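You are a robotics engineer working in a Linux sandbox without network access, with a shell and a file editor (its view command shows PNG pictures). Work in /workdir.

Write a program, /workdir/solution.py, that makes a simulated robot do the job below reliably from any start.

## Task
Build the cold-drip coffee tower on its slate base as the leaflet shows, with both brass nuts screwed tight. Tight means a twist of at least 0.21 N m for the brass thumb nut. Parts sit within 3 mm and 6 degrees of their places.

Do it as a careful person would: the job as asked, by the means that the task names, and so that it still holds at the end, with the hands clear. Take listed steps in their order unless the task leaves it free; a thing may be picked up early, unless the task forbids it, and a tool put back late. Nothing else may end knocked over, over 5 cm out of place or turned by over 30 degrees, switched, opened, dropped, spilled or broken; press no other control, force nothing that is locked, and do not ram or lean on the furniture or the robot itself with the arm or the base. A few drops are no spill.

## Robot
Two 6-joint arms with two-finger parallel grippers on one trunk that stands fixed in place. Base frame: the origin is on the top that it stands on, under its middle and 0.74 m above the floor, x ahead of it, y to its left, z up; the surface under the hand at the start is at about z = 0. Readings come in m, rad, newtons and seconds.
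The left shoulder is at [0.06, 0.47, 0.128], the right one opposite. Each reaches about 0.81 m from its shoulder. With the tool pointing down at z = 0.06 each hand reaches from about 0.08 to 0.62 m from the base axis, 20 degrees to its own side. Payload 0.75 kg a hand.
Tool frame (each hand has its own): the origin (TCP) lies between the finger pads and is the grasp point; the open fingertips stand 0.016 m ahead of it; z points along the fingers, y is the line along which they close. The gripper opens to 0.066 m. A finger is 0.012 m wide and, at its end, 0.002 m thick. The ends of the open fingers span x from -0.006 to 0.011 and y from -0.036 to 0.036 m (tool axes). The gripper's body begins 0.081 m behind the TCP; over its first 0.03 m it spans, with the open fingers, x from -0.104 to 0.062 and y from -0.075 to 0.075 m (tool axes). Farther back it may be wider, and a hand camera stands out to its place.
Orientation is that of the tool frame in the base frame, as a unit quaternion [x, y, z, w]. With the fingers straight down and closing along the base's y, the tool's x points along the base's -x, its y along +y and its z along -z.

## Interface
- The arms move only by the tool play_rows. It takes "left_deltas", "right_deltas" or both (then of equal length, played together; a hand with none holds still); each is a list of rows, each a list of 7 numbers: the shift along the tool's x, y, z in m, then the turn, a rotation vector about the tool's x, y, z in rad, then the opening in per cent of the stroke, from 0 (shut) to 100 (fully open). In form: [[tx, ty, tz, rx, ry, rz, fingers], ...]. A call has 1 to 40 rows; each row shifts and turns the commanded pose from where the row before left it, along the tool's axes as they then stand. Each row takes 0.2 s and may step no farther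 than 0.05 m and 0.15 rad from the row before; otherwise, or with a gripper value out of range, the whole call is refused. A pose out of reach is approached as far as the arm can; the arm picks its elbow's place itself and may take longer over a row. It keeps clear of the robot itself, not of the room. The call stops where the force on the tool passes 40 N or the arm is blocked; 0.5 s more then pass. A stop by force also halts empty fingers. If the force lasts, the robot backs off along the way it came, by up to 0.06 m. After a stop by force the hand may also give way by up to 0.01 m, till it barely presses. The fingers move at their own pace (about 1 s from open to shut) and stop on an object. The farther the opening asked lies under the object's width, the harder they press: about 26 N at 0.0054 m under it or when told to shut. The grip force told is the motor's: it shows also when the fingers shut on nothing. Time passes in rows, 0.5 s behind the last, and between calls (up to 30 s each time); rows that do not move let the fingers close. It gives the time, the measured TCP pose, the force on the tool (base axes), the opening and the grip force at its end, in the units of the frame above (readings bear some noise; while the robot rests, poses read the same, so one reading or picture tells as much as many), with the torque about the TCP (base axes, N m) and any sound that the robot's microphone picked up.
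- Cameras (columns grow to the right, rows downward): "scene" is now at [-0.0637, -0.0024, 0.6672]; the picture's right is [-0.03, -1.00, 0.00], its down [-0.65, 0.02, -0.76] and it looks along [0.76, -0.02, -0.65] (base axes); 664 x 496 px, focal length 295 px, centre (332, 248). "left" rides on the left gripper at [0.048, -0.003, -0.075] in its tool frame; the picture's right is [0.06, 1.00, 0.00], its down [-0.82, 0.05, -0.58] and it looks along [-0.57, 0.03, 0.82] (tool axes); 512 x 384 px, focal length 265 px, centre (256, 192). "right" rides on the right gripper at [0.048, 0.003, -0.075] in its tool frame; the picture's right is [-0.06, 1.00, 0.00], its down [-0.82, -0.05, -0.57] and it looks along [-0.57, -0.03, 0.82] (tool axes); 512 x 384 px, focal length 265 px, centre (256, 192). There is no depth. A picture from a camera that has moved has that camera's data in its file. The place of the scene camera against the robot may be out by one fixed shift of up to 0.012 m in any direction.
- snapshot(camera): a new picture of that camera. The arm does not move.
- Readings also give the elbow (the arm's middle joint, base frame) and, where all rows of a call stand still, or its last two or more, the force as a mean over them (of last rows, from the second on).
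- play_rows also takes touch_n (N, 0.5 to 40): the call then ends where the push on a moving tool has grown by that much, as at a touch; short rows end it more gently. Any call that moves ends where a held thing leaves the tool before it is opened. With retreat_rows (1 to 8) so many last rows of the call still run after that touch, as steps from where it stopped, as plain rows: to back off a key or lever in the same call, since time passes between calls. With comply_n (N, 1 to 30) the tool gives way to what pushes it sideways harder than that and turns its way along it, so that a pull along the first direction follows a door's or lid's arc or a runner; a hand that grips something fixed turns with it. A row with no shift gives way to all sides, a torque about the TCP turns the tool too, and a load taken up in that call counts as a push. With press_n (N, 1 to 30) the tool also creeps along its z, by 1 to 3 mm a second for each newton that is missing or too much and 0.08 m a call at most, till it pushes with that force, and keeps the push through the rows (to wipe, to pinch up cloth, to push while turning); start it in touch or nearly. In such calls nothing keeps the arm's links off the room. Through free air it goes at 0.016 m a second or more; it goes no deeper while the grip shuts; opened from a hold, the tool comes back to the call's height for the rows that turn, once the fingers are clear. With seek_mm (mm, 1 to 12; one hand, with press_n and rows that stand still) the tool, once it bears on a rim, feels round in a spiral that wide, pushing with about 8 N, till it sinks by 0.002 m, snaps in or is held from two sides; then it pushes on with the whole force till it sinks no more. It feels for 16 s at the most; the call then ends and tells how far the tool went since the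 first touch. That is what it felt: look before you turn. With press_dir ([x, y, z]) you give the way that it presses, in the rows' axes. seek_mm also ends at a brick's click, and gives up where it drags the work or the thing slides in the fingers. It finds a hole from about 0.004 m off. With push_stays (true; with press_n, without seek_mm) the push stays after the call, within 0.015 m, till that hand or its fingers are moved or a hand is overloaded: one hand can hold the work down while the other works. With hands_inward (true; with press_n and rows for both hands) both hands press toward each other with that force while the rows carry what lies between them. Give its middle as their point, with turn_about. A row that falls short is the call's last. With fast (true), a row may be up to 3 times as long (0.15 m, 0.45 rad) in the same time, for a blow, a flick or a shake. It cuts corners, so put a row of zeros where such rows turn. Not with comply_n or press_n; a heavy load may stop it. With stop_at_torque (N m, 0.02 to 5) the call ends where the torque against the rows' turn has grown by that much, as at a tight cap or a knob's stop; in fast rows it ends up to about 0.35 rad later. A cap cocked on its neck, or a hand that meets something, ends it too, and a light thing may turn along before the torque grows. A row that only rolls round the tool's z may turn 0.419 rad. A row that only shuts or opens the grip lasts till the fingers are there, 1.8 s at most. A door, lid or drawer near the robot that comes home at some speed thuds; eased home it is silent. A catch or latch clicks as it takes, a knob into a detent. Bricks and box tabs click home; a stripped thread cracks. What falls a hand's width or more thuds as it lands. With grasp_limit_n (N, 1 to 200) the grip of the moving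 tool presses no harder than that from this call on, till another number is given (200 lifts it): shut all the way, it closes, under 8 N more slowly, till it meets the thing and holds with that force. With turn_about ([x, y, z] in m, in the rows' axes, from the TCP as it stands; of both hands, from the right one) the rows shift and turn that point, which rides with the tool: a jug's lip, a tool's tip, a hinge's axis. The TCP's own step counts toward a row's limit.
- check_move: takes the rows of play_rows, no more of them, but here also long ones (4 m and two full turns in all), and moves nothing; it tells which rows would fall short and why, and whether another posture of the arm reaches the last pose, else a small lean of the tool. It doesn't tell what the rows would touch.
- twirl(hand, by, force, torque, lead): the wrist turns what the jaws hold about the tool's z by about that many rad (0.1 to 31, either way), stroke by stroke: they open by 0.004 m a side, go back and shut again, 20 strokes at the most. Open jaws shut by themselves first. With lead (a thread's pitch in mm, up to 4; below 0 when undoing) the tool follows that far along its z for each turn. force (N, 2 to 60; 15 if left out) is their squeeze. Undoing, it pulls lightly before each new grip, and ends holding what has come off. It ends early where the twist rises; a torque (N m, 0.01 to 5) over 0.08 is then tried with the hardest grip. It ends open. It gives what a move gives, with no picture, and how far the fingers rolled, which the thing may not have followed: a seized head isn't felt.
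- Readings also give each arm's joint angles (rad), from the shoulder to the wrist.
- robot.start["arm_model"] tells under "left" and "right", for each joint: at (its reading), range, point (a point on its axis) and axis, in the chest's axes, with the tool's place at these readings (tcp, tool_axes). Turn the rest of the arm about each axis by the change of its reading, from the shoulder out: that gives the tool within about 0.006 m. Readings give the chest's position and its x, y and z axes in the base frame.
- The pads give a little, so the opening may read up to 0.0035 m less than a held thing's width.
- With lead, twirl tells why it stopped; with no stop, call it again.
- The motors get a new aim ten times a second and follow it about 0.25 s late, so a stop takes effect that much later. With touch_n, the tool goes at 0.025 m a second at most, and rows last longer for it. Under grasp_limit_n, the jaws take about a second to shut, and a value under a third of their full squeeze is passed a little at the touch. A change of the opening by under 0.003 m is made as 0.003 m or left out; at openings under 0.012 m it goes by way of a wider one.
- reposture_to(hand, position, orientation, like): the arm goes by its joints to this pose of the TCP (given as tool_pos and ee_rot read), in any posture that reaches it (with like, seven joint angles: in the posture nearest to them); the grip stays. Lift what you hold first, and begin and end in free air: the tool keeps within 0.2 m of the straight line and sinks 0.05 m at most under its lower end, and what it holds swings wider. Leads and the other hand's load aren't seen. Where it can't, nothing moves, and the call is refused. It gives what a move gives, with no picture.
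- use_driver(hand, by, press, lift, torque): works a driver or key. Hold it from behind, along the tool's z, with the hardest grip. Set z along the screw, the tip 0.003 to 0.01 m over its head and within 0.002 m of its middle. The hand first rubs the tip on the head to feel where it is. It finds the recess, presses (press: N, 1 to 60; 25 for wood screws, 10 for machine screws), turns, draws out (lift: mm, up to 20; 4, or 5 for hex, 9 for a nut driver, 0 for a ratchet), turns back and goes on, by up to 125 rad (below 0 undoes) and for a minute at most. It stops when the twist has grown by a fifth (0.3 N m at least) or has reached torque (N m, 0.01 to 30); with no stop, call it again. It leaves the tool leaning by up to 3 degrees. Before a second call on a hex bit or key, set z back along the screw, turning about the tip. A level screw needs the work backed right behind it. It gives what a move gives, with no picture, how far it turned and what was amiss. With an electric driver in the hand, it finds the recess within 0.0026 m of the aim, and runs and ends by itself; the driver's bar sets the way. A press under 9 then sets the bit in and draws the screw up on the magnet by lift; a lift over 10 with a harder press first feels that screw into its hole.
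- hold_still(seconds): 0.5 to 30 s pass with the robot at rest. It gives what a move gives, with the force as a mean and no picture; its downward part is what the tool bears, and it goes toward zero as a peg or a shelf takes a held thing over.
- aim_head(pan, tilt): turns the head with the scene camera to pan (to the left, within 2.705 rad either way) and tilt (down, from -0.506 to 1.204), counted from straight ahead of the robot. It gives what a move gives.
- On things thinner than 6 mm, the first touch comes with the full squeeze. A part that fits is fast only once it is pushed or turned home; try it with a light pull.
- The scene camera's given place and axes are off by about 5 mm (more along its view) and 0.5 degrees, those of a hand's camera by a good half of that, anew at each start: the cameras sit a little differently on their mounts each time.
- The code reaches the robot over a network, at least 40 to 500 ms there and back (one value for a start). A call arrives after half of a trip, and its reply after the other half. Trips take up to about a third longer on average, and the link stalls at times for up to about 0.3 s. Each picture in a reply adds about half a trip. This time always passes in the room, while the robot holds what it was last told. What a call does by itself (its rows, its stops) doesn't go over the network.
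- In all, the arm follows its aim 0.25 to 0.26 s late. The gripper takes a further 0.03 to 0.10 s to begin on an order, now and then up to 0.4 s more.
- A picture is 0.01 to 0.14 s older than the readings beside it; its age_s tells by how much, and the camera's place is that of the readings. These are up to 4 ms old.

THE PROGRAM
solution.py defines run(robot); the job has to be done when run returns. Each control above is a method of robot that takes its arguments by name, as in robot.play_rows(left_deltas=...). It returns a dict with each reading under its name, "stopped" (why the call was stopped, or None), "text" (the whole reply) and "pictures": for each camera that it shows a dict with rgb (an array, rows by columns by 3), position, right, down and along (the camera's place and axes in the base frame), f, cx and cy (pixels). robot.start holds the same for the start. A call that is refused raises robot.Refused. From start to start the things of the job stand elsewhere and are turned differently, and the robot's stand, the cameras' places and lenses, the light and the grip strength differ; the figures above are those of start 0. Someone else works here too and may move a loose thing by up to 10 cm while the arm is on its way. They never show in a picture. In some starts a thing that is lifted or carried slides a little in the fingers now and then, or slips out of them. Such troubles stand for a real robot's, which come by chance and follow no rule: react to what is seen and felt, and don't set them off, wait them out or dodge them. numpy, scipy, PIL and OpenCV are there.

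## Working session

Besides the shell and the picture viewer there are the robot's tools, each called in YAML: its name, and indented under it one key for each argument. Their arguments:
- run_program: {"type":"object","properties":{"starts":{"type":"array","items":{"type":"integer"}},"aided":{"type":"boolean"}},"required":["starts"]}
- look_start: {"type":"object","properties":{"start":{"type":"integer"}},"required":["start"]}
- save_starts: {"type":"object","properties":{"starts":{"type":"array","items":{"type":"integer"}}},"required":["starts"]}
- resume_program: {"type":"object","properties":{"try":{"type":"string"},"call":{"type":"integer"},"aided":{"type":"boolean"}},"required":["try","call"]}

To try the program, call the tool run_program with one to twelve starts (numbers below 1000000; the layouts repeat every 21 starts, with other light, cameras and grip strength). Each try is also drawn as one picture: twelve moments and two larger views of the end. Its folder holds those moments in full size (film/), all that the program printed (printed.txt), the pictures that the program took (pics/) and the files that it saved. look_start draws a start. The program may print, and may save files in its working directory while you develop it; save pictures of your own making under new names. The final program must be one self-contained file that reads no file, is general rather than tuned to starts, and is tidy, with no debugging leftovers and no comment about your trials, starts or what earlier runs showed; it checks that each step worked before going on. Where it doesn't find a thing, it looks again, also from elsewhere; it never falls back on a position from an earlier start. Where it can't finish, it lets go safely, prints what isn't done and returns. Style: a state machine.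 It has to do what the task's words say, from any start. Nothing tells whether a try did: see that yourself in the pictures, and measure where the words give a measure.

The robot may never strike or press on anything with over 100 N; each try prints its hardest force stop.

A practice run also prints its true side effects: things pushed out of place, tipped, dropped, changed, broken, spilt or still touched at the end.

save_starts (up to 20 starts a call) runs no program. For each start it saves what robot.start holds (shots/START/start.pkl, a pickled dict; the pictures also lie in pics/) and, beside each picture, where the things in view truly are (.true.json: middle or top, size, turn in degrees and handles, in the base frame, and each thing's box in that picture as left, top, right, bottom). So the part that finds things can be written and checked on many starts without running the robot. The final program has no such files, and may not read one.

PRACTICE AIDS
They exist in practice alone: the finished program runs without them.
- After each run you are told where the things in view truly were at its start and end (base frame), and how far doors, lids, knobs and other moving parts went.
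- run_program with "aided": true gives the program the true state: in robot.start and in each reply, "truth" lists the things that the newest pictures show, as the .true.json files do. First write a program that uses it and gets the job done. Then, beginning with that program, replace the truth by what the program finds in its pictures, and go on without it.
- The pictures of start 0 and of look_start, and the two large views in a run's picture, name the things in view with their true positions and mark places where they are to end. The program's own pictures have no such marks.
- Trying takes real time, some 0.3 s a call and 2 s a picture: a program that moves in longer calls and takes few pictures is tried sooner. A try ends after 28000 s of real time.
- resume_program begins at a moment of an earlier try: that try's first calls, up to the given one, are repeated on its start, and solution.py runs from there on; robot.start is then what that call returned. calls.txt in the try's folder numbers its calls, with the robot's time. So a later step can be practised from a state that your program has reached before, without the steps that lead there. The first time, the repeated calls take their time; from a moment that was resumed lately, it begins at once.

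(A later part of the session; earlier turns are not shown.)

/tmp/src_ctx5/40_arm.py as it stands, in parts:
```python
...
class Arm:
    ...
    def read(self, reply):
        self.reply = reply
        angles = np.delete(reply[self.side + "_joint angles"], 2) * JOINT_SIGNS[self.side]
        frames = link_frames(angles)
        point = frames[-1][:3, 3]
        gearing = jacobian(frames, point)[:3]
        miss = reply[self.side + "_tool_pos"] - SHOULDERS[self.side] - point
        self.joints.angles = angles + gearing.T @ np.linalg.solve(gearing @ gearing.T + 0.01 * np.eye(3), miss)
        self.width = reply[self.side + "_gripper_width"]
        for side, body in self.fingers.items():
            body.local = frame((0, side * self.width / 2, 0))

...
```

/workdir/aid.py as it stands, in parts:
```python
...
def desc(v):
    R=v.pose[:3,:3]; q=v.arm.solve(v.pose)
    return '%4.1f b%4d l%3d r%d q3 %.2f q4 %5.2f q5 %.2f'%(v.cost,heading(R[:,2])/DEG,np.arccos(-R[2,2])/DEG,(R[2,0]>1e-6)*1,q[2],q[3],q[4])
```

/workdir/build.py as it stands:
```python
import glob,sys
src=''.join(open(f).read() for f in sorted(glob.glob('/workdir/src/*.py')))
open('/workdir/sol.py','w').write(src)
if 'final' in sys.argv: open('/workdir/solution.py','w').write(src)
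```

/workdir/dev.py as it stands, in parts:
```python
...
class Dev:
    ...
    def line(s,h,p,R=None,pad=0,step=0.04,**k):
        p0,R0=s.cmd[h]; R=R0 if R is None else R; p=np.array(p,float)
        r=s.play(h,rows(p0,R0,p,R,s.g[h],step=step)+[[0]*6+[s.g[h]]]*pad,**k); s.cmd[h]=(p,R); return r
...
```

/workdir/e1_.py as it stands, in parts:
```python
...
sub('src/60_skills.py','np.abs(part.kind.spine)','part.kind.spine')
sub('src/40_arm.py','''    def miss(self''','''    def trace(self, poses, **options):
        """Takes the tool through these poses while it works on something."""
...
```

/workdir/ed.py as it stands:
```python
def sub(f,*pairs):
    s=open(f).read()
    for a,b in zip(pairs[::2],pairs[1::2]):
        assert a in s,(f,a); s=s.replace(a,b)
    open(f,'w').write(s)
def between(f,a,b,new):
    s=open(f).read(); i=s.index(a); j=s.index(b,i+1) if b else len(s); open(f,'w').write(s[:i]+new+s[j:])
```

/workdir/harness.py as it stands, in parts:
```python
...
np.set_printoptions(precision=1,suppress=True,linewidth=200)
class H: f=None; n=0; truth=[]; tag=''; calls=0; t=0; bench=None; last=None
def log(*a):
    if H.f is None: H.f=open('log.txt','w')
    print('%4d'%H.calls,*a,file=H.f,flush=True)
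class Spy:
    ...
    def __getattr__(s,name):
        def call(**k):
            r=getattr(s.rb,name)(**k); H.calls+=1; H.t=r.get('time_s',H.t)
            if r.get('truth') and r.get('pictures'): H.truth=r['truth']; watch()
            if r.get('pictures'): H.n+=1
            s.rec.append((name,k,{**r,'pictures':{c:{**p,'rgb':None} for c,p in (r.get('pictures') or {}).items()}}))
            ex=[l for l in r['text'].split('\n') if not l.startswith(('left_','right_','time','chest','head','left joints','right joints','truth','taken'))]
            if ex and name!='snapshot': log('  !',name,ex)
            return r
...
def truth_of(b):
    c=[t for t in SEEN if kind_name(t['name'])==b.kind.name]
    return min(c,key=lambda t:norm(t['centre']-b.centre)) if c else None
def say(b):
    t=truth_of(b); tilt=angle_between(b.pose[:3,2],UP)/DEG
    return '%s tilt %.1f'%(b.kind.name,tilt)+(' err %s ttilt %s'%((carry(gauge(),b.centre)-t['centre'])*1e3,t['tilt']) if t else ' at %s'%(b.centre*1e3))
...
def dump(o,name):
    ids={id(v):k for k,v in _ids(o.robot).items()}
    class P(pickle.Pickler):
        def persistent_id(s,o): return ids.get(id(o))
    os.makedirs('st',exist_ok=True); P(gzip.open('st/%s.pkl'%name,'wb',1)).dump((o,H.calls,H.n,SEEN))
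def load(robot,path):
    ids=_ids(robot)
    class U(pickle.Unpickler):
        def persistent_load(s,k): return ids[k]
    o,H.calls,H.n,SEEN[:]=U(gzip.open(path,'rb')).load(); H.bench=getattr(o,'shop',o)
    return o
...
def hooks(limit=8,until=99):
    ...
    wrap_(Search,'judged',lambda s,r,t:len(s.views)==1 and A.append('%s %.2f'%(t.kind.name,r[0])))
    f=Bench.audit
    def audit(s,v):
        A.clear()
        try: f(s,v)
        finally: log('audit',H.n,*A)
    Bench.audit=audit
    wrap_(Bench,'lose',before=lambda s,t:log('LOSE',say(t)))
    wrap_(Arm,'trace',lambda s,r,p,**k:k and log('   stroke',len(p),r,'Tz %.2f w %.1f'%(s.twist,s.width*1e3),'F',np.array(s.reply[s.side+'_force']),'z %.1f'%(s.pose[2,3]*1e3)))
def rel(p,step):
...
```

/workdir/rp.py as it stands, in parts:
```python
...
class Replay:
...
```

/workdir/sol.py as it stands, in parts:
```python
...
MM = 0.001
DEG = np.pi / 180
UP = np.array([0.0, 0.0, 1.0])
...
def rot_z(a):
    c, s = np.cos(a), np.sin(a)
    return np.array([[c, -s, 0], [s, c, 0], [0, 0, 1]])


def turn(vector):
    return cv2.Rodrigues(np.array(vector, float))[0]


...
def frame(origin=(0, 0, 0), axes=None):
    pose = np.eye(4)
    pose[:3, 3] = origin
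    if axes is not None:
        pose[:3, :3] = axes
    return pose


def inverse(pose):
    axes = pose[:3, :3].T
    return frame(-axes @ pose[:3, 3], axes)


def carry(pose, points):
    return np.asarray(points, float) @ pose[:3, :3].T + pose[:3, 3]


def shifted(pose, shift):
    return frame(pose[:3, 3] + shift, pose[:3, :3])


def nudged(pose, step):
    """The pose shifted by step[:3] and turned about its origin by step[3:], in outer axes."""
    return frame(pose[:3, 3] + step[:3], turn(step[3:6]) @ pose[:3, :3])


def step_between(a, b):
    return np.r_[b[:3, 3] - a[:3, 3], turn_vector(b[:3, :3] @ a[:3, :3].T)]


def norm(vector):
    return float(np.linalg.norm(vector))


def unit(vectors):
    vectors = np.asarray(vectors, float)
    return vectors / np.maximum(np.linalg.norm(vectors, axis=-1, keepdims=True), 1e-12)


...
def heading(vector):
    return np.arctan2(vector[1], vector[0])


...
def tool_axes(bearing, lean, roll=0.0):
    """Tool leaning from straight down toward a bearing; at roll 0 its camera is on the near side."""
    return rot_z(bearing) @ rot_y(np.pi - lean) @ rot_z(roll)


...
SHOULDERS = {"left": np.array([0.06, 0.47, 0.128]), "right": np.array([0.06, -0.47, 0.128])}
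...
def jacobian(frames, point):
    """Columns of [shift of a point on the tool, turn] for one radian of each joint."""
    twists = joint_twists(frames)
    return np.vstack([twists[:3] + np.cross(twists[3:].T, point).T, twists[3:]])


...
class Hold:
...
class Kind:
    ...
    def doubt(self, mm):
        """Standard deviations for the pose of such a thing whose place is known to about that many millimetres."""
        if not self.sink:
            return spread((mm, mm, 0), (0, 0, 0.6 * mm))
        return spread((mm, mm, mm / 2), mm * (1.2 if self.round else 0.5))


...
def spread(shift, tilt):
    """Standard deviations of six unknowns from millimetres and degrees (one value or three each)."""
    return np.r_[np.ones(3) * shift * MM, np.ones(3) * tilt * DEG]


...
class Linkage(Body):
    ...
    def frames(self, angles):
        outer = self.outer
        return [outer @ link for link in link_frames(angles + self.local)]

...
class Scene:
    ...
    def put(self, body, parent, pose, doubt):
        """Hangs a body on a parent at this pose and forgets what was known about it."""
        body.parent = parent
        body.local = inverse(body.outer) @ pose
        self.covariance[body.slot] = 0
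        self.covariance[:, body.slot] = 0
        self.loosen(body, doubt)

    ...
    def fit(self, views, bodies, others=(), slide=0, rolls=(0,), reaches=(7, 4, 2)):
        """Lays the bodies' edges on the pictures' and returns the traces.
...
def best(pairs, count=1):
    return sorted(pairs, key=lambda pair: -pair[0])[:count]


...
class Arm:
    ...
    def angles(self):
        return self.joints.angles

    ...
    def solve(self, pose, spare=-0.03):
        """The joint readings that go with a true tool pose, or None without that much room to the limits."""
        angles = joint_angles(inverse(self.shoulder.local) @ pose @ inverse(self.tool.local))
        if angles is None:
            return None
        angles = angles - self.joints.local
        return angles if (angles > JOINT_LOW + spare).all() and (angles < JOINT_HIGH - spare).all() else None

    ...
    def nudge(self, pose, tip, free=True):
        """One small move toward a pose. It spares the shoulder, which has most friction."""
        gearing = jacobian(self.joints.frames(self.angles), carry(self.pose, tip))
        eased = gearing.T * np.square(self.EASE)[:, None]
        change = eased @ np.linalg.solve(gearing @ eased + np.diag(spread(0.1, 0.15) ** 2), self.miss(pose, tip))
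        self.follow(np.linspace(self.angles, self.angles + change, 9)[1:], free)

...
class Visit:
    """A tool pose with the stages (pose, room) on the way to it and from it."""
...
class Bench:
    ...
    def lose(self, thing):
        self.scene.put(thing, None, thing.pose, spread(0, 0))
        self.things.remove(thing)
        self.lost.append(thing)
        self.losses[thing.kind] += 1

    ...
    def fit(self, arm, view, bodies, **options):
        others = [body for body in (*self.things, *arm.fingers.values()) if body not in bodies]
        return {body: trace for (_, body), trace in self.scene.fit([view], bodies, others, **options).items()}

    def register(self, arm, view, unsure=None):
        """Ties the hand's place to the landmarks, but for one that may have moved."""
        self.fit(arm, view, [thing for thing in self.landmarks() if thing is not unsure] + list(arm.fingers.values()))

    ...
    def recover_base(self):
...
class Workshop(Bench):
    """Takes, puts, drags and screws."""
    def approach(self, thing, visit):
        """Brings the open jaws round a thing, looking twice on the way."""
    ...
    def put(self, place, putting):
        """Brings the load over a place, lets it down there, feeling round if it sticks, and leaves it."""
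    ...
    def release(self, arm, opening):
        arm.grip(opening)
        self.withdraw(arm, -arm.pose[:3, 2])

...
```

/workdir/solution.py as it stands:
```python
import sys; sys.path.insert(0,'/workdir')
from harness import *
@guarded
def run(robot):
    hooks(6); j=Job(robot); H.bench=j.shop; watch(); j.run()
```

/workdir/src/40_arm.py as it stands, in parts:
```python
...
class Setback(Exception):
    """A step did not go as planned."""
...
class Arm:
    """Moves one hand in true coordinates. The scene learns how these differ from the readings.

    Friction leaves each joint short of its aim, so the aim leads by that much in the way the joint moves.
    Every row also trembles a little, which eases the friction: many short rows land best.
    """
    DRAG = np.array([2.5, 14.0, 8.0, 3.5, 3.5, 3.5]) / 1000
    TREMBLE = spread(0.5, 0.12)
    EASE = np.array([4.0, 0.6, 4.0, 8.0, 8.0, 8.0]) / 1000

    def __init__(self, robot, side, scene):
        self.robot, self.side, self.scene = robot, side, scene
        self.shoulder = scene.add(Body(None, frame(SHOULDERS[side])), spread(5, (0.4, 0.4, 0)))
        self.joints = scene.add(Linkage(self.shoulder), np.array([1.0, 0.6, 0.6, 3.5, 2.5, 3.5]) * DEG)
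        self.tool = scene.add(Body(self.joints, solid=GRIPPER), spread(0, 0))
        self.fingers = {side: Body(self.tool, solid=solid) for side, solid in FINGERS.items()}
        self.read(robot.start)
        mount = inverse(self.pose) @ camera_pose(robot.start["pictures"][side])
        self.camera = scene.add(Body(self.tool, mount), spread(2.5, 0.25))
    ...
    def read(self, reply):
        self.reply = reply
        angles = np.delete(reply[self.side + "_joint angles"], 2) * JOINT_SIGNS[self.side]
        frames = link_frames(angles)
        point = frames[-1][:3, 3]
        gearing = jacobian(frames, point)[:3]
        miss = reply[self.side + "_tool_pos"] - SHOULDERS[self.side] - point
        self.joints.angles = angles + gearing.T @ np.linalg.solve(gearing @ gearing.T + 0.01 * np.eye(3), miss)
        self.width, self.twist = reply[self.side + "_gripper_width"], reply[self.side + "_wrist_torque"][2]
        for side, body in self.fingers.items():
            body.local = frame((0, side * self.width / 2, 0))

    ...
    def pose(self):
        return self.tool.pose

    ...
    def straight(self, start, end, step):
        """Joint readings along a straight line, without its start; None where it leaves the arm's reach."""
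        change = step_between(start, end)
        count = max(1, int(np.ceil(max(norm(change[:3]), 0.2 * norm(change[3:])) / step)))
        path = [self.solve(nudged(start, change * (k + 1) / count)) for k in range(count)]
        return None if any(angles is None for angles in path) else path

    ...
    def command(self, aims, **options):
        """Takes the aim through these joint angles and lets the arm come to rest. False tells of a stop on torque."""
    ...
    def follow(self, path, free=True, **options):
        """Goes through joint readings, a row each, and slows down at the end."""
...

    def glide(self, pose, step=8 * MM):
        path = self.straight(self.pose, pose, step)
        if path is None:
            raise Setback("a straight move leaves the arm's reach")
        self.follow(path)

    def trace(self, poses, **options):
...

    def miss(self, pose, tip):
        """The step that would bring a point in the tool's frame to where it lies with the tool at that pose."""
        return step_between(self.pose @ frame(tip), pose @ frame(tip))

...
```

```bash
cd /workdir && cp -r src /tmp/src_ctx6 && cat > /tmp/e1.py <<'E'
import sys; sys.path.insert(0,'/workdir')
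from ed import *
sub('src/40_arm.py',
'''    EASE = np.array([4.0, 0.6, 4.0, 8.0, 8.0, 8.0]) / 1000
''','''    EASE = np.array([4.0, 0.6, 4.0, 8.0, 8.0, 8.0]) / 1000
    STIFFNESS = np.array([50, 265, 200, 60, 100, 8])
''',
'''        self.width, self.twist = reply[self.side + "_gripper_width"], reply[self.side + "_wrist_torque"][2]
''','''        self.width = reply[self.side + "_gripper_width"]
        self.press, self.twist = reply[self.side + "_force"][2], reply[self.side + "_wrist_torque"][2]
''',
'''    def miss(self, pose, tip):''','''    def shove(self, pose, press):
        """Moves on to a pose with the push that the arm has built up, bearing down with that force."""
        lift = jacobian(self.joints.frames(self.angles), self.pose[:3, 3])[2] * (self.press - press) / self.STIFFNESS
        self.command([angles + self.aim - self.angles + lift for angles in self.line(pose, 3 * MM)])

    def miss(self, pose, tip):''',
'''    def glide(self, pose, step=8 * MM):
        path = self.straight(self.pose, pose, step)
        if path is None:
            raise Setback("a straight move leaves the arm's reach")
        self.follow(path)
''','''    def line(self, pose, step):
        path = self.straight(self.pose, pose, step)
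        if path is None:
            raise Setback("a straight move leaves the arm's reach")
        return path

    def glide(self, pose, step=8 * MM):
        self.follow(self.line(pose, step))
''')
E
python3 /tmp/e1.py && python3 build.py && cat > drag1.py <<'E'
import sys; sys.path.insert(0,'/workdir')
from harness import *
import glob
def drag(self,taking,poses):
    arm,base=taking.arm,self.base
    local=inverse(base.pose)@taking.pose; course=[p@inverse(local) for p in poses]
    log('DRAG',desc(taking),arm.side,step_between(course[0],course[-1])/spread(1,1))
    self.approach(base,taking)
    arm.shove(arm.pose,7); log('z',arm.pose[2,3]*1e3,(base.pose@local)[2,3]*1e3,arm.press)
    arm.opening=0; arm.command([arm.aim]*2)
    U=spread(12,5)
    for k in range(30):
        near=np.argmin([norm(step_between(base.pose,p)/U) for p in course])
        goal=next((p for p in course[near:] if norm(step_between(base.pose,p)/U)>1.5),course[-1])
        step=step_between(base.pose,goal)
        if norm(step/U)<.6: break
        step/=max(1,norm(step/U))
        held=inverse(arm.pose)@base.pose
        arm.shove(nudged(base.pose,step)@local,7)
        moved=arm.pose@held
        self.scene.put(base,None,frame(moved[:3,3]*(1,1,0),rot_z(heading(moved[:,0]))),base.kind.doubt(4))
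        view=arm.view(); self.register(arm,view,base); self.fit(arm,view,[base],reaches=(16,10,6,4,2))
        log('CHUNK',k,'step',(step/spread(1,1))[[0,1,5]],'left',(step_between(base.pose,course[-1])/spread(1,1))[[0,1,5]],'slip',step_between(base.pose@local,arm.pose)/spread(1,1),'F',np.array(arm.reply[arm.side+'_force']),'Tz %.2f w %.1f'%(arm.twist,arm.width*1e3),'lead',(arm.aim-arm.angles)*1e3,'yaw %.1f true'%(base.yaw/DEG),truth_of(base)['yaw'])
    arm.command(list(np.linspace(arm.aim,arm.angles,4)[1:]))
    self.release(arm,taking.hold.opening); raise Abort
Workshop.drag=drag
@guarded
def run(robot):
    hooks(0); j=resumed(robot,27); j.run()
E
cat >> harness.py <<'E'
def resumed(robot,*runs):
    "the Job pickled at the moment that this try was resumed from"
    import glob
    key=lambda r:np.r_[r['left_joint angles'],r['right_joint angles'],r['time_s']/50]; c=[]
    for run in runs:
        for d in glob.glob('/workdir/runs/%03d_*'%run):
            st,rec=pickle.load(open(d+'/rec.pkl','rb')); ns=sorted(int(f[1:-4]) for f in os.listdir(d+'/st') if f[0]=='j')
            c+=[(norm(key(rec[n-ns[0]-1][2])-key(robot.start)),d+'/st/j%d.pkl'%n) for n in ns[1:]]
    d,p=min(c); j=load(robot,p); log('RESUMED',p,d); dump(j,'j%d'%H.calls)
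    for a in j.shop.arms: a.read(robot.start)
    return j
E
python3 - <<'E'
import re
s=open('/workdir/harness.py').read()
s=s.replace("            r=getattr(s.rb,name)(**k);","            if time.time()>H.end: raise Abort\n            r=getattr(s.rb,name)(**k);").replace("class H: f=None;","class H: end=time.time()+6000; f=None;")
open('/workdir/harness.py','w').write(s)
E
cp drag1.py solution.py; sed -n 36,44p runs/027_start5/calls.txt | cut -c1-150; ls runs/027_start5/st | grep j | head -5;  ls runs/027_start12/st | grep j | head -20; ls runs | tail -22 | head -14
```

```text
36 157.2 s snapshot
37 162.5 s play_rows
38 162.7 s snapshot
39 169.7 s play_rows
40 169.9 s snapshot
41 208.7 s play_rows
42 210.5 s play_rows
43 219.3 s play_rows
44 221.6 s play_rows
j0.pkl
j105.pkl
j161.pkl
j164.pkl
j178.pkl
j0.pkl
j100.pkl
j114.pkl
j117.pkl
j129.pkl
j192.pkl
j197.pkl
j257.pkl
j261.pkl
j53.pkl
j64.pkl
j68.pkl
j81.pkl
j84.pkl
j97.pkl
020_start9
021_start4
021_start9
022_start9
023_start9
024_start9
025_start0
025_start10
025_start12
025_start6
026_start12
026_start13
026_start14
026_start15
```

resume_program:
  try: "027_start5"
  call: 40
  aided: true

```text
start 5: the program ran to its end; ended at 170 s after 0 calls; force stops 0; side effects: none; picture: runs/028_start5/film.png
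truly, at the start (base frame, m): slate tower base middle [0.5, 0.047, 0.013], turned -164.0 degrees; cherry post middle [0.442, -0.348, 0.026], turned 79.0 degrees; cherry post middle [0.451, -0.298, 0.026], turned 79.0 degrees; wide tower shelf middle [0.471, -0.231, 0.021], turned 169.0 degrees; narrow tower shelf middle [0.486, -0.152, 0.021], turned 169.0 degrees; amber glass carafe middle [0.326, 0.199, 0.032], turned -154.0 degrees; china funnel middle [0.493, 0.22, 0.024], turned 89.0 degrees; glass brewing beaker middle [0.323, 0.293, 0.026], turned -91.0 degrees; steel coffee sieve middle [0.495, 0.318, 0.029], turned 89.0 degrees; drip spreader middle [0.578, 0.218, 0.022], turned 89.0 degrees; brass dripper middle [0.497, 0.416, 0.031], turned 89.0 degrees; blue water globe middle [0.389, 0.484, 0.027], turned 47.0 degrees; cherry globe stopper middle [0.582, 0.414, 0.022], turned 89.0 degrees; brass thumb nut middle [0.632, 0.282, 0.01], turned -173.0 degrees; brass thumb nut middle [0.58, 0.346, 0.017], turned 89.0 degrees; coffee tower leaflet middle [0.174, 0.056, 0.133], turned 89.0 degrees
truly, at the end (base frame, m): slate tower base middle [0.5, 0.047, 0.013], turned -164.0 degrees; cherry post middle [0.442, -0.348, 0.026], turned 79.0 degrees; cherry post middle [0.451, -0.298, 0.026], turned 79.0 degrees; wide tower shelf middle [0.471, -0.231, 0.021], turned 169.0 degrees; narrow tower shelf middle [0.486, -0.152, 0.021], turned 169.0 degrees; amber glass carafe middle [0.326, 0.199, 0.032], turned -154.0 degrees; china funnel middle [0.493, 0.22, 0.024], turned 89.0 degrees; glass brewing beaker middle [0.323, 0.293, 0.026], turned -91.0 degrees; steel coffee sieve middle [0.495, 0.318, 0.029], turned 89.0 degrees; drip spreader middle [0.578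, 0.218, 0.022], turned 89.0 degrees; brass dripper middle [0.497, 0.416, 0.031], turned 89.0 degrees; blue water globe middle [0.389, 0.484, 0.027], turned 47.0 degrees; cherry globe stopper middle [0.582, 0.414, 0.022], turned 89.0 degrees; brass thumb nut middle [0.632, 0.282, 0.01], turned -173.0 degrees; brass thumb nut middle [0.58, 0.346, 0.017], turned 89.0 degrees; coffee tower leaflet middle [0.174, 0.056, 0.133], turned 89.0 degrees
tart)),d+'/st/j%d.pkl'%n) for n in ns[1:]]
              ~~~^^^^^^^^^^^^^^^^^^^
  File "/workdir/harness.py", line 140, in <lambda>
    key=lambda r:np.r_[r['left_joint angles'],r['right_joint angles'],r['time_s']/50]; c=[]
                       ~^^^^^^^^^^^^^^^^^^^^^
KeyError: 'left_joint angles'
```

```bash
cd /workdir && d=$(ls -d runs/028*); echo $d; grep -v nudge $d/log.txt | cut -c1-230 | head -70
```

```text
runs/028_start5
   0 Traceback (most recent call last):
  File "/workdir/harness.py", line 76, in run
    try: f(spy)
         ~^^^^^
  File "solution.py", line 29, in run
    hooks(0); j=resumed(robot,27); j.run()
                ~~~~~~~^^^^^^^^^^
  File "/workdir/harness.py", line 144, in resumed
    c+=[(norm(key(rec[n-ns[0]-1][2])-key(robot.start)),d+'/st/j%d.pkl'%n) for n in ns[1:]]
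              ~~~^^^^^^^^^^^^^^^^^^^
  File "/workdir/harness.py", line 140, in <lambda>
    key=lambda r:np.r_[r['left_joint angles'],r['right_joint angles'],r['time_s']/50]; c=[]
                       ~^^^^^^^^^^^^^^^^^^^^^
KeyError: 'left_joint angles'
```

```bash
cd /workdir && python3 - <<'E'
from ed import *
sub('harness.py',"key=lambda r:np.r_[r['left_joint angles'],r['right_joint angles'],r['time_s']/50]; c=[]",
"key=lambda r:np.r_[r['left_tool_pos'],r['right_tool_pos']] if 'left_tool_pos' in r else np.r_[list(r['pictures'].values())[0]['position'],9,9,9]; c=[]",
"    for a in j.shop.arms: a.read(robot.start)\n","")
import pickle
st,rec=pickle.load(open('runs/027_start5/rec.pkl','rb')); print(rec[39][2].keys(), rec[38][2].keys())
st,rec=pickle.load(open('runs/028_start5/rec.pkl','rb')); print(st.keys())
E
cat > /tmp/a3.py <<'E'
import sys; sys.path.insert(0,'/workdir')
from rp import *
os.chdir('/tmp/rp')
rb=Replay(27,5,40); rb.start=pickle.load(open('/workdir/runs/028_start5/rec.pkl','rb'))[0]
import solution; solution.run(rb)
E
export OMP_NUM_THREADS=1; python3 /tmp/a3.py; grep -v nudge /tmp/rp/log.txt | cut -c1-200 | head -20
```

```text
dict_keys(['stopped', 'text', 'taken', 'truth', 'pictures']) dict_keys(['stopped', 'text', 'time_s', 'left_tool_pos', 'left_ee_rot', 'left_force', 'left_wrist_torque', 'left_gripper_width', 'left_finger_force', 'left_joint angles', 'left_elbow', 'right_tool_pos', 'right_ee_rot', 'right_force', 'right_wrist_torque', 'right_gripper_width', 'right_finger_force', 'right_joint angles', 'right_elbow', "left joints allow a turn about the tool's z of", 'chest position', 'chest axes', 'head pan, tilt', 'truth', 'pictures'])
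dict_keys(['stopped', 'text', 'time_s', 'left_tool_pos', 'left_ee_rot', 'left_force', 'left_wrist_torque', 'left_gripper_width', 'left_finger_force', 'left_joint angles', 'left_elbow', 'right_tool_pos', 'right_ee_rot', 'right_force', 'right_wrist_torque', 'right_gripper_width', 'right_finger_force', 'right_joint angles', 'right_elbow', 'chest position', 'chest axes', 'head pan, tilt', 'taken', 'truth', 'pictures', 'arm_model'])
121 TAKE: the spreader is not where it was
aborted
 117 RESUMED /workdir/runs/027_start12/st/j117.pkl 0.21050327788421727
 117 ===== PLAN post pic 30 t 0 cpu 0
 117 ===== TAKE post pic 30 t 0 cpu 1
 117 WAY post tilt 89.5 err [ 0.4 -1.4 -0.3] ttilt 90 right 5.7  4.1 b  -3 l 23 r0 q3 2.05 q4 -0.39 q5 0.51 Seat
 121   TRUTH MOVED cherry post ([0.452, -0.277, 0.026], 90) -> [0.451, -0.298, 0.026] 90
 121   TRUTH MOVED cherry post ([0.45, -0.327, 0.026], 90) -> [0.442, -0.348, 0.026] 90
 121   TRUTH MOVED brass thumb nut ([0.558, 0.358, 0.017], 0) -> [0.58, 0.346, 0.017] 0
 121   TRUTH MOVED tower frame board ([0.46, -0.222, 0.008], 0) -> [0.468, -0.246, 0.008] 0
 121   TRUTH MOVED china funnel ([0.516, 0.232, 0.024], 0) -> [0.493, 0.22, 0.024] 0
 121   TRUTH MOVED wide tower shelf ([0.46, -0.207, 0.021], 0) -> [0.471, -0.231, 0.021] 0
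 121   TRUTH MOVED slate tower base ([0.472, 0.055, 0.013], 0) -> [0.5, 0.047, 0.013] 0
 121   TRUTH MOVED narrow tower shelf ([0.462, -0.127, 0.021], 0) -> [0.486, -0.152, 0.021] 0
 121   TRUTH MOVED cherry globe stopper ([0.575, 0.462, 0.021], 2) -> [0.582, 0.414, 0.022] 0
 121   TRUTH MOVED brass thumb nut ([0.58, 0.313, 0.017], 0) -> [0.632, 0.282, 0.01] 8
 121   TRUTH MOVED blue water globe ([0.426, 0.428, 0.043], 0) -> [0.389, 0.484, 0.027] 70
 121   TRUTH MOVED brass dripper ([0.504, 0.524, 0.022], 180) -> [0.497, 0.416, 0.031] 0
 121   TRUTH MOVED amber glass carafe ([0.4, 0.281, 0.04], 0) -> [0.326, 0.199, 0.032] 0
 121   TRUTH MOVED glass brewing beaker ([0.242, 0.466, 0.023], 0) -> [0.323, 0.293, 0.026] 79
 121   TRUTH MOVED drip spreader ([0.641, 0.037, 0.013], 0) -> [0.578, 0.218, 0.022] 0
 121   TRUTH MOVED steel coffee sieve ([0.656, 0.467, 0.024], 17) -> [0.495, 0.318, 0.029] 0
```

```bash
cd /workdir && python3 - <<'E'
from ed import *
sub('harness.py',"key=lambda r:np.r_[r['left_tool_pos'],r['right_tool_pos']] if 'left_tool_pos' in r else np.r_[list(r['pictures'].values())[0]['position'],9,9,9]; c=[]",
"key=lambda r:np.r_[r['left_tool_pos'],r['right_tool_pos']]; c=[]",
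"key(rec[n-ns[0]-1][2])","key([r for r in [st]+[x[2] for x in rec[:n-ns[0]]] if 'left_tool_pos' in r][-1])")
E
export OMP_NUM_THREADS=1; python3 /tmp/a3.py; grep -v nudge /tmp/rp/log.txt | cut -c1-200 | head -12
```

```text
81 HAUL: a straight move leaves the arm's reach
aborted
  40 RESUMED /workdir/runs/027_start5/st/j40.pkl 0.00024494897427829084
  40 ===== HAUL post pic 18 t 0 cpu 0
  40 SITE [430.  45.] 68 base [494.   56.2] 16
  40 DRAG  0.3 b  15 l 37 r0 q3 1.04 q4 -0.52 q5 0.79 right [-64.  -11.2   1.7   0.   -0.   52.3]
  45 fit 19 sup 0.81 len 1020
  45 audit 19 base 0.38
  45 fit 19 sup 0.72 len 854 | 0.72 base tilt 0.0 err [ 1.7  0.1 -0.7] ttilt 0
  47 fit 20 sup 0.86 len 821 | 0.86 base tilt 0.0 err [ 1.4  0.  -0.7] ttilt 0
  60 z 95.23343263045186 37.51816230291141 -1.0
  63 fit 21 sup 0.82 len 907
  63 fit 21 sup 0.90 len 978 | 0.90 base tilt 0.0 err [0.4 0.3 1. ] ttilt 0
  63 CHUNK 0 step [-0.8 -0.8  5. ] left [-65.1 -12.8  50.9] slip [-27.1 -21.1  57.4   0.1   0.   19.7] F [-6.3 -7.  -1. ] Tz 0.01 w 66.0 lead [  45.7  313.3 -139.9 -332.1  -33.4  616. ] yaw 17.1 true 
```

resume_program:
  try: "027_start5"
  call: 40
  aided: true

```text
start 5: the program ran to its end; ended at 227 s after 23 calls; force stops 0; side effects: none; picture: runs/029_start5/film.png
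truly, at the start (base frame, m): slate tower base middle [0.5, 0.047, 0.013], turned -164.0 degrees; cherry post middle [0.442, -0.348, 0.026], turned 79.0 degrees; cherry post middle [0.451, -0.298, 0.026], turned 79.0 degrees; wide tower shelf middle [0.471, -0.231, 0.021], turned 169.0 degrees; narrow tower shelf middle [0.486, -0.152, 0.021], turned 169.0 degrees; amber glass carafe middle [0.326, 0.199, 0.032], turned -154.0 degrees; china funnel middle [0.493, 0.22, 0.024], turned 89.0 degrees; glass brewing beaker middle [0.323, 0.293, 0.026], turned -91.0 degrees; steel coffee sieve middle [0.495, 0.318, 0.029], turned 89.0 degrees; drip spreader middle [0.578, 0.218, 0.022], turned 89.0 degrees; brass dripper middle [0.497, 0.416, 0.031], turned 89.0 degrees; blue water globe middle [0.389, 0.484, 0.027], turned 47.0 degrees; cherry globe stopper middle [0.582, 0.414, 0.022], turned 89.0 degrees; brass thumb nut middle [0.632, 0.282, 0.01], turned -173.0 degrees; brass thumb nut middle [0.58, 0.346, 0.017], turned 89.0 degrees; coffee tower leaflet middle [0.174, 0.056, 0.133], turned 89.0 degrees
truly, at the end (base frame, m): slate tower base middle [0.503, 0.048, 0.013], turned -160.0 degrees; cherry post middle [0.442, -0.348, 0.026], turned 79.0 degrees; cherry post middle [0.451, -0.298, 0.026], turned 79.0 degrees; wide tower shelf middle [0.471, -0.231, 0.021], turned 169.0 degrees; narrow tower shelf middle [0.486, -0.152, 0.021], turned 169.0 degrees; amber glass carafe middle [0.326, 0.199, 0.032], turned -154.0 degrees; china funnel middle [0.493, 0.22, 0.024], turned 89.0 degrees; glass brewing beaker middle [0.323, 0.293, 0.026], turned -91.0 degrees; steel coffee sieve middle [0.495, 0.318, 0.029], turned 89.0 degrees; drip spreader middle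 [0.578, 0.218, 0.022], turned 89.0 degrees; brass dripper middle [0.497, 0.416, 0.031], turned 89.0 degrees; blue water globe middle [0.389, 0.484, 0.027], turned 47.0 degrees; cherry globe stopper middle [0.582, 0.414, 0.022], turned 89.0 degrees; brass thumb nut middle [0.632, 0.282, 0.01], turned -173.0 degrees; brass thumb nut middle [0.58, 0.346, 0.017], turned 89.0 degrees; tower frame board middle [0.468, -0.246, 0.008], turned 79.0 degrees
63 HAUL: the right arm fell short: stopped in row 5 (right hand): the held thing left the tool; the com
aborted
```

```bash
cd /workdir && d=$(ls -d runs/029*); echo $d; grep -vE 'nudge|MOVED|fit' $d/log.txt | cut -c1-230 | head -70
```

```text
runs/029_start5
  40 RESUMED /workdir/runs/027_start5/st/j40.pkl 0.00033166247903550347
  40 ===== HAUL post pic 18 t 0 cpu 0
  40 SITE [430.  45.] 68 base [494.   56.2] 16
  40 DRAG  0.3 b  15 l 37 r0 q3 1.04 q4 -0.52 q5 0.79 right [-64.  -11.2   1.7   0.   -0.   52.3]
  45 audit 19 base 0.41
  55 z 37.174650398827794 37.51816230291141 6.3
  58 CHUNK 0 step [-1.1 -0.9  5. ] left [-63.6 -10.9  47.9] slip [-2.6 -0.3 -1.3  0.6  0.9 -1.2] F [-3.2 -0.3 11.3] Tz -0.46 w 31.5 lead [ -4.5  14.8  14.3  -4.  -19.5 -41.9] yaw 20.1 true -164.0
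  60 CHUNK 1 step [-0.4  0.1  5. ] left [-66.5 -12.5  41.3] slip [-3.7 -1.4 -0.6 -0.  -0.5 -1.4] F [-2.5 -0.1  6.3] Tz -0.44 w 32.4 lead [ -5.4   3.1   5.7   0.4 -17.1 -44.3] yaw 26.7 true -160.0
  62 CHUNK 2 step [-3.3 -1.   4.8] left [-66.6 -12.   33. ] slip [-4.9 -2.5  0.5 -0.5 -0.5 -2.8] F [-5.  -4.3  7.7] Tz -0.46 w 33.4 lead [ -5.2   8.1   5.1   9.1 -15.1 -32.2] yaw 35.0 true -160.0
  63   ! play_rows ['stopped in row 5 (right hand): the held thing left the tool; the commanded pose is now the measured one']
  63 PRINT HAUL: the right arm fell short: stopped in row 5 (right hand): the held thing left the tool; the commanded pose is now the measured one
```

```bash
cd /workdir
cat > drag2.py <<'E'
import sys; sys.path.insert(0,'/workdir')
from harness import *
TIP=np.array([7.3,0,15.8])*MM
def leg(self,side,target,press):
    base=self.base; sock=lambda:carry(base.pose,np.array([side*65,0,26.3])*MM)
    p=sock(); target=np.r_[target,p[2]]
    opts=[]
    for arm in self.arms:
        for lean in range(10,60,5):
            ax=tool_axes(heading((p+target)/2-SHOULDERS[arm.side]),lean*DEG)
            q=[arm.solve(frame(x,ax)@frame(-TIP)) for x in (p,target)]
            if all(a is not None and a[2]>0.95 and a[4]>.3 for a in q): opts.append((-lean,(arm,ax)))
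    lean,(arm,ax)=best(opts)[0]; pose=lambda x:frame(x,ax)@frame(-TIP)
    log('LEG',arm.side,-lean,p*1e3,target*1e3)
    v=Visit(arm,Hold(np.eye(4),0,slack=0),pose(p+UP*3*MM),[])  if 0 else None
    class V: pass
    v=V(); v.arm=arm; v.pose=pose(p+UP*3*MM); v.hold=Hold(np.eye(4),0,slack=0)
    self.approach(base,v)
    tip=lambda:carry(arm.pose,TIP)
    def tell(tag): log(tag,'tip',tip()*1e3,'F',np.array(arm.reply[arm.side+'_force']),'Tz %.2f w %.1f'%(arm.twist,arm.width*1e3),'lead',(arm.aim-arm.angles)*1e3,'true',truth_of(base)['centre'][:2],truth_of(base)['yaw'])
    log('socket',sock()*1e3)
    for d in (2,6,10):
        arm.nudge(pose(sock()-UP*d*MM),TIP,False); tell('DOWN')
    arm.shove(arm.pose,press); arm.view(); tell('PRESS'); z0=tip()[2]
    for k in range(16):
        left=(target-tip())*(1,1,0)
        if norm(left)<4*MM or tip()[2]>z0+6*MM or abs(arm.aim[0]-arm.angles[0])>.17: break
        arm.shove(shifted(arm.pose,unit(left)*min(norm(left),15*MM)),press)
        if k%2: arm.view()
        tell('CHUNK')
    arm.command(list(np.linspace(arm.aim,arm.angles,6)[1:])); tell('EASED')
    arm.glide(shifted(arm.pose,UP*40*MM)); arm.view(); tell('OUT')
    self.lose(base); self.recover_base()
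    log('BASE',say(base),base.pose[:2,3]*1e3,base.yaw/DEG)
@guarded
def run(robot):
    hooks(0); j=resumed(robot,27); s=j.shop; site=j.sites[0]
    near=lambda x:max((1,-1),key=lambda side:-norm(carry(s.base.pose,[side*.065,0,0])-x))
    a,b=carry(site,[-.065,0,0]),carry(site,[.065,0,0])
    leg(s,-1,a[:2],8)
    leg(s,-near(a),b[:2],8)
E
cp drag2.py solution.py; export OMP_NUM_THREADS=1; python3 /tmp/a3.py; grep -vE 'nudge|MOVED|fit|LOWER' /tmp/rp/log.txt | cut -c1-200 | head -12
```

```text
de)
  File "/workdir/harness.py", line 15, in call
    r=getattr(s.rb,name)(**k); H.calls+=1; H.t=r.get('time_s',H.t)
  File "/workdir/rp.py", line 22, in snapshot
    while s.rec[s.i][0]!='snapshot' or s.rec[s.i][1]['camera']!=camera: s.i+=1
          ~~~~~^^^^^
IndexError: list index out of range

  40 RESUMED /workdir/runs/027_start5/st/j40.pkl 0.00024494897427829084
  40 LEG left 20 [431.4  38.7  24.6] [405.7 -15.3  24.6]
  41 Traceback (most recent call last):
  File "/workdir/harness.py", line 76, in run
    try: f(spy)
         ~^^^^^
  File "/workdir/solution.py", line 40, in run
    leg(s,-1,a[:2],8)
    ~~~^^^^^^^^^^^^^^
  File "/workdir/solution.py", line 18, in leg
    self.approach(base,v)
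    ~~~~~~~~~~~~~^^^^^^^^
```

resume_program:
  try: "027_start5"
  call: 40
  aided: true

```text
start 5: the program ran to its end; ended at 350 s after 78 calls; force stops 0; side effects: none; picture: runs/030_start5/film.png
truly, at the start (base frame, m): slate tower base middle [0.5, 0.047, 0.013], turned -164.0 degrees; cherry post middle [0.442, -0.348, 0.026], turned 79.0 degrees; cherry post middle [0.451, -0.298, 0.026], turned 79.0 degrees; wide tower shelf middle [0.471, -0.231, 0.021], turned 169.0 degrees; narrow tower shelf middle [0.486, -0.152, 0.021], turned 169.0 degrees; amber glass carafe middle [0.326, 0.199, 0.032], turned -154.0 degrees; china funnel middle [0.493, 0.22, 0.024], turned 89.0 degrees; glass brewing beaker middle [0.323, 0.293, 0.026], turned -91.0 degrees; steel coffee sieve middle [0.495, 0.318, 0.029], turned 89.0 degrees; drip spreader middle [0.578, 0.218, 0.022], turned 89.0 degrees; brass dripper middle [0.497, 0.416, 0.031], turned 89.0 degrees; blue water globe middle [0.389, 0.484, 0.027], turned 47.0 degrees; cherry globe stopper middle [0.582, 0.414, 0.022], turned 89.0 degrees; brass thumb nut middle [0.632, 0.282, 0.01], turned -173.0 degrees; brass thumb nut middle [0.58, 0.346, 0.017], turned 89.0 degrees; coffee tower leaflet middle [0.174, 0.056, 0.133], turned 89.0 degrees
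truly, at the end (base frame, m): slate tower base middle [0.415, 0.053, 0.013], turned -138.0 degrees; cherry post middle [0.442, -0.348, 0.026], turned 79.0 degrees; cherry post middle [0.451, -0.298, 0.026], turned 79.0 degrees; wide tower shelf middle [0.471, -0.231, 0.021], turned 169.0 degrees; narrow tower shelf middle [0.486, -0.152, 0.021], turned 169.0 degrees; amber glass carafe middle [0.326, 0.199, 0.032], turned -154.0 degrees; china funnel middle [0.493, 0.22, 0.024], turned 89.0 degrees; glass brewing beaker middle [0.323, 0.293, 0.026], turned -91.0 degrees; steel coffee sieve middle [0.495, 0.318, 0.029], turned 89.0 degrees; drip spreader middle [0.578, 0.218, 0.022], turned 89.0 degrees; brass dripper middle [0.497, 0.416, 0.031], turned 89.0 degrees; blue water globe middle [0.389, 0.484, 0.027], turned 47.0 degrees; cherry globe stopper middle [0.582, 0.414, 0.022], turned 89.0 degrees; brass thumb nut middle [0.632, 0.282, 0.01], turned -173.0 degrees; brass thumb nut middle [0.58, 0.346, 0.017], turned 89.0 degrees; tower frame board middle [0.468, -0.246, 0.008], turned 79.0 degrees
```

```bash
cd /workdir && d=$(ls -d runs/030*); echo $d; grep -vE 'nudge|MOVED|fit|LOWER' $d/log.txt | cut -c1-200 | head -70
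```

```text
runs/030_start5
  40 RESUMED /workdir/runs/027_start5/st/j40.pkl 0.00033166247903550347
  40 LEG left 20 [431.4  38.7  24.6] [405.7 -15.3  24.6]
  42 audit 19 base 0.48 narrow shelf 0.77
  46 socket [430.7  38.2  24.6]
  47 DOWN tip [430.6  37.9  23.4] F [ 0.9 -1.6  2.6] Tz -0.02 w 0.0 lead [-0.8 12.8  5.7  0.7 -0.8 -1.8] true [0.5, 0.047] -164.0
  48 DOWN tip [430.8  37.9  23.1] F [-1.1  0.  11.5] Tz -0.04 w 0.0 lead [ 1.7 21.8  1.5 -4.1  1.7  1.6] true [0.5, 0.047] -164.0
  49 DOWN tip [430.9  37.8  22.9] F [-3.4  3.9 15.3] Tz -0.02 w 0.0 lead [  2.1  24.6  12.   -2.8 -13.3   0.2] true [0.5, 0.047] -164.0
  51 PRESS tip [434.3  36.2  24.6] F [-1.6  2.2  0.6] Tz 0.01 w 0.0 lead [ 0.7 10.3 -4.9 -6.2  5.   2. ] true [0.5, 0.047] -164.0
  52 CHUNK tip [434.2  36.   24.2] F [-9.4 15.3 12.3] Tz -0.04 w 0.0 lead [-21.8  35.9  -5.4  -7.1  -0.6  -7.4] true [0.5, 0.047] -164.0
  54 CHUNK tip [433.4  22.9  26.8] F [-0.9  7.1  6.2] Tz -0.07 w 0.0 lead [-29.4  24.8  -5.  -11.6   4.7  -6.5] true [0.5, 0.046] -164.0
  55 CHUNK tip [427.1  11.8  26.6] F [-2.4  9.4  7. ] Tz -0.05 w 0.0 lead [-33.   23.2   8.8 -14.5  -2.9  -3.2] true [0.5, 0.046] -164.0
  57 CHUNK tip [421.3   3.   26.7] F [-2.4 10.1  7.9] Tz -0.03 w 0.0 lead [-39.2  29.6   2.3 -20.    6.4   0.1] true [0.5, 0.046] -164.0
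  58 CHUNK tip [413.   -7.9  26.5] F [-1.2 10.5  7.9] Tz 0.01 w 0.0 lead [-40.9  29.1   2.4 -22.7   9.2   1.7] true [0.5, 0.046] -164.0
  60 CHUNK tip [380.5 -25.6  13. ] F [-5.4  8.8  0.4] Tz -0.03 w 0.0 lead [  0.   13.5  -8.  -11.    8.1   6.4] true [0.5, 0.046] -164.0
  61 CHUNK tip [379.7 -21.    0.2] F [-7.7  8.5  3.6] Tz 0.02 w 0.0 lead [20.4 15.5 -2.3 -5.6 -0.   8.5] true [0.5, 0.046] -164.0
  63 CHUNK tip [382.7 -21.9   0.1] F [-12.3  12.5  12.2] Tz 0.00 w 0.0 lead [37.7 29.5 -0.2  4.2 -4.7  2.5] true [0.5, 0.046] -164.0
  64 CHUNK tip [402.6 -16.7   0.4] F [-11.1   9.8   2.5] Tz 0.01 w 0.0 lead [30.6 17.6 -4.  -0.8 -0.7  1.9] true [0.5, 0.046] -164.0
  65 EASED tip [403.1 -17.2   0.6] F [ 1.5 -3.9 -1.2] Tz 0.02 w 0.0 lead [ 1.4 -1.2  2.5 -6.1  0.8  2. ] true [0.5, 0.046] -164.0
  67 OUT tip [403.1 -16.3  35.8] F [ 0.4 -1.7 -5. ] Tz 0.00 w 0.0 lead [ -0.3 -14.8  -7.8  -1.2   4.4   0.8] true [0.5, 0.046] -164.0
  67 LOSE base tilt 0.0 err [-0.4 -0.9 -0.7] ttilt 0
  70 sweep base 0.86
  75 BASE base tilt 0.0 err [ 0.6 -1.1 -0.7] ttilt 0 [494.3  55.5] 15.736234774744792
  75 LEG left 30 [556.8  73.1  24.6] [454.3 105.3  24.6]
  79 audit 30
  84 socket [557.   73.8  24.6]
  85 DOWN tip [556.9  72.1  22. ] F [ 2.1 -1.9  2.2] Tz 0.02 w 0.0 lead [2.7 8.4 7.8 2.9 2.7 2.7] true [0.5, 0.046] -164.0
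  86 DOWN tip [557.7  72.1  21.3] F [-0.4 -1.   4.3] Tz 0.01 w 0.0 lead [ 3.1 11.4 11.5 -0.7 -1.1  4.2] true [0.5, 0.046] -164.0
  87 DOWN tip [558.6  72.2  21.5] F [-3.8  2.9  9.9] Tz -0.04 w 0.0 lead [  1.8  14.2  23.    0.  -15.2   2.8] true [0.5, 0.046] -164.0
  89 PRESS tip [558.6  72.4  22.4] F [-2.3  0.7  3.5] Tz 0.01 w 0.0 lead [ -0.7   9.   19.6   6.9 -13.8  -0.1] true [0.5, 0.046] -164.0
  90 CHUNK tip [553.2  78.5  20.6] F [ 16.7 -11.8   6.7] Tz -0.05 w 0.0 lead [-9.5  6.2 41.1 -1.6  9.5 -5.6] true [0.5, 0.046] -164.0
  92 CHUNK tip [543.3  87.3  20.9] F [ 18.1 -10.5   7.2] Tz -0.01 w 0.0 lead [-21.4  10.4  41.3   5.2  16.  -18.7] true [0.491, 0.054] -158.0
  93 CHUNK tip [533.3  95.7  21.3] F [17.4 -9.5  7.9] Tz 0.00 w 0.0 lead [-32.1  11.3  47.1  -0.   11.   -8.4] true [0.491, 0.054] -158.0
  95 CHUNK tip [523.1 103.   21.6] F [19.2 -9.   8.5] Tz 0.00 w 0.0 lead [-43.6  12.5  46.5  -3.1  12.2  -9.3] true [0.475, 0.063] -151.0
  96 CHUNK tip [512.2 109.   22.3] F [17.5 -7.1  7.8] Tz -0.01 w 0.0 lead [-54.4  12.7  46.5  -7.3   6.8  -5.2] true [0.475, 0.063] -151.0
  98 CHUNK tip [501.9 113.4  22.1] F [19.2 -6.1  8.9] Tz 0.09 w 0.0 lead [-66.1  13.4  45.2 -10.8  10.4  -7.2] true [0.458, 0.067] -145.0
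  99 CHUNK tip [491.5 116.6  22.6] F [19.  -4.7  7.6] Tz 0.04 w 0.0 lead [-78.5  15.7  35.5 -15.1  18.9 -11.6] true [0.458, 0.067] -145.0
 101 CHUNK tip [481.6 117.7  22.7] F [17.8 -0.6  8.7] Tz 0.00 w 0.0 lead [-89.8  17.   36.4 -21.1  16.4  -7.7] true [0.442, 0.068] -141.0
 102 CHUNK tip [473.4 117.7  22.8] F [18.3  0.1  9.9] Tz 0.00 w 0.0 lead [-103.1   15.2   37.4  -28.2   10.2   -3.8] true [0.442, 0.068] -141.0
 104 CHUNK tip [461.3 111.4  23.1] F [14.5  4.3  9.6] Tz 0.02 w 0.0 lead [-105.    14.1   30.1  -34.7    7.9   -0.3] true [0.423, 0.06] -138.0
 105 CHUNK tip [458.9 110.5  23. ] F [15.8  3.5  8. ] Tz -0.07 w 0.0 lead [-117.8   11.4   26.8  -32.4    5.2  -10.5] true [0.423, 0.06] -138.0
 107 CHUNK tip [452.1 105.3  23.7] F [11.2  9.3  9.9] Tz -0.08 w 0.0 lead [-114.1   15.7   22.9  -34.1    0.9   -2. ] true [0.415, 0.053] -138.0
 108 EASED tip [451.9 106.1  24.2] F [-2.9  3.5 -0.5] Tz 0.04 w 0.0 lead [ 0.1  3.1 -3.5 -5.   0.1  4. ] true [0.415, 0.053] -138.0
 110 OUT tip [452.7 105.4  63.2] F [ 1.6 -0.9 -3.7] Tz -0.03 w 0.0 lead [  0.1 -14.8  -6.8  -2.7   4.9   3.4] true [0.415, 0.053] -138.0
 110 LOSE base tilt 0.0 err [85.8 -7.8 -0.7] ttilt 0
 113 sweep base 0.82
 118 BASE base tilt 0.0 err [ 0.2 -0.9 -0.7] ttilt 0 [409.   63.4] 41.76954551911098
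```

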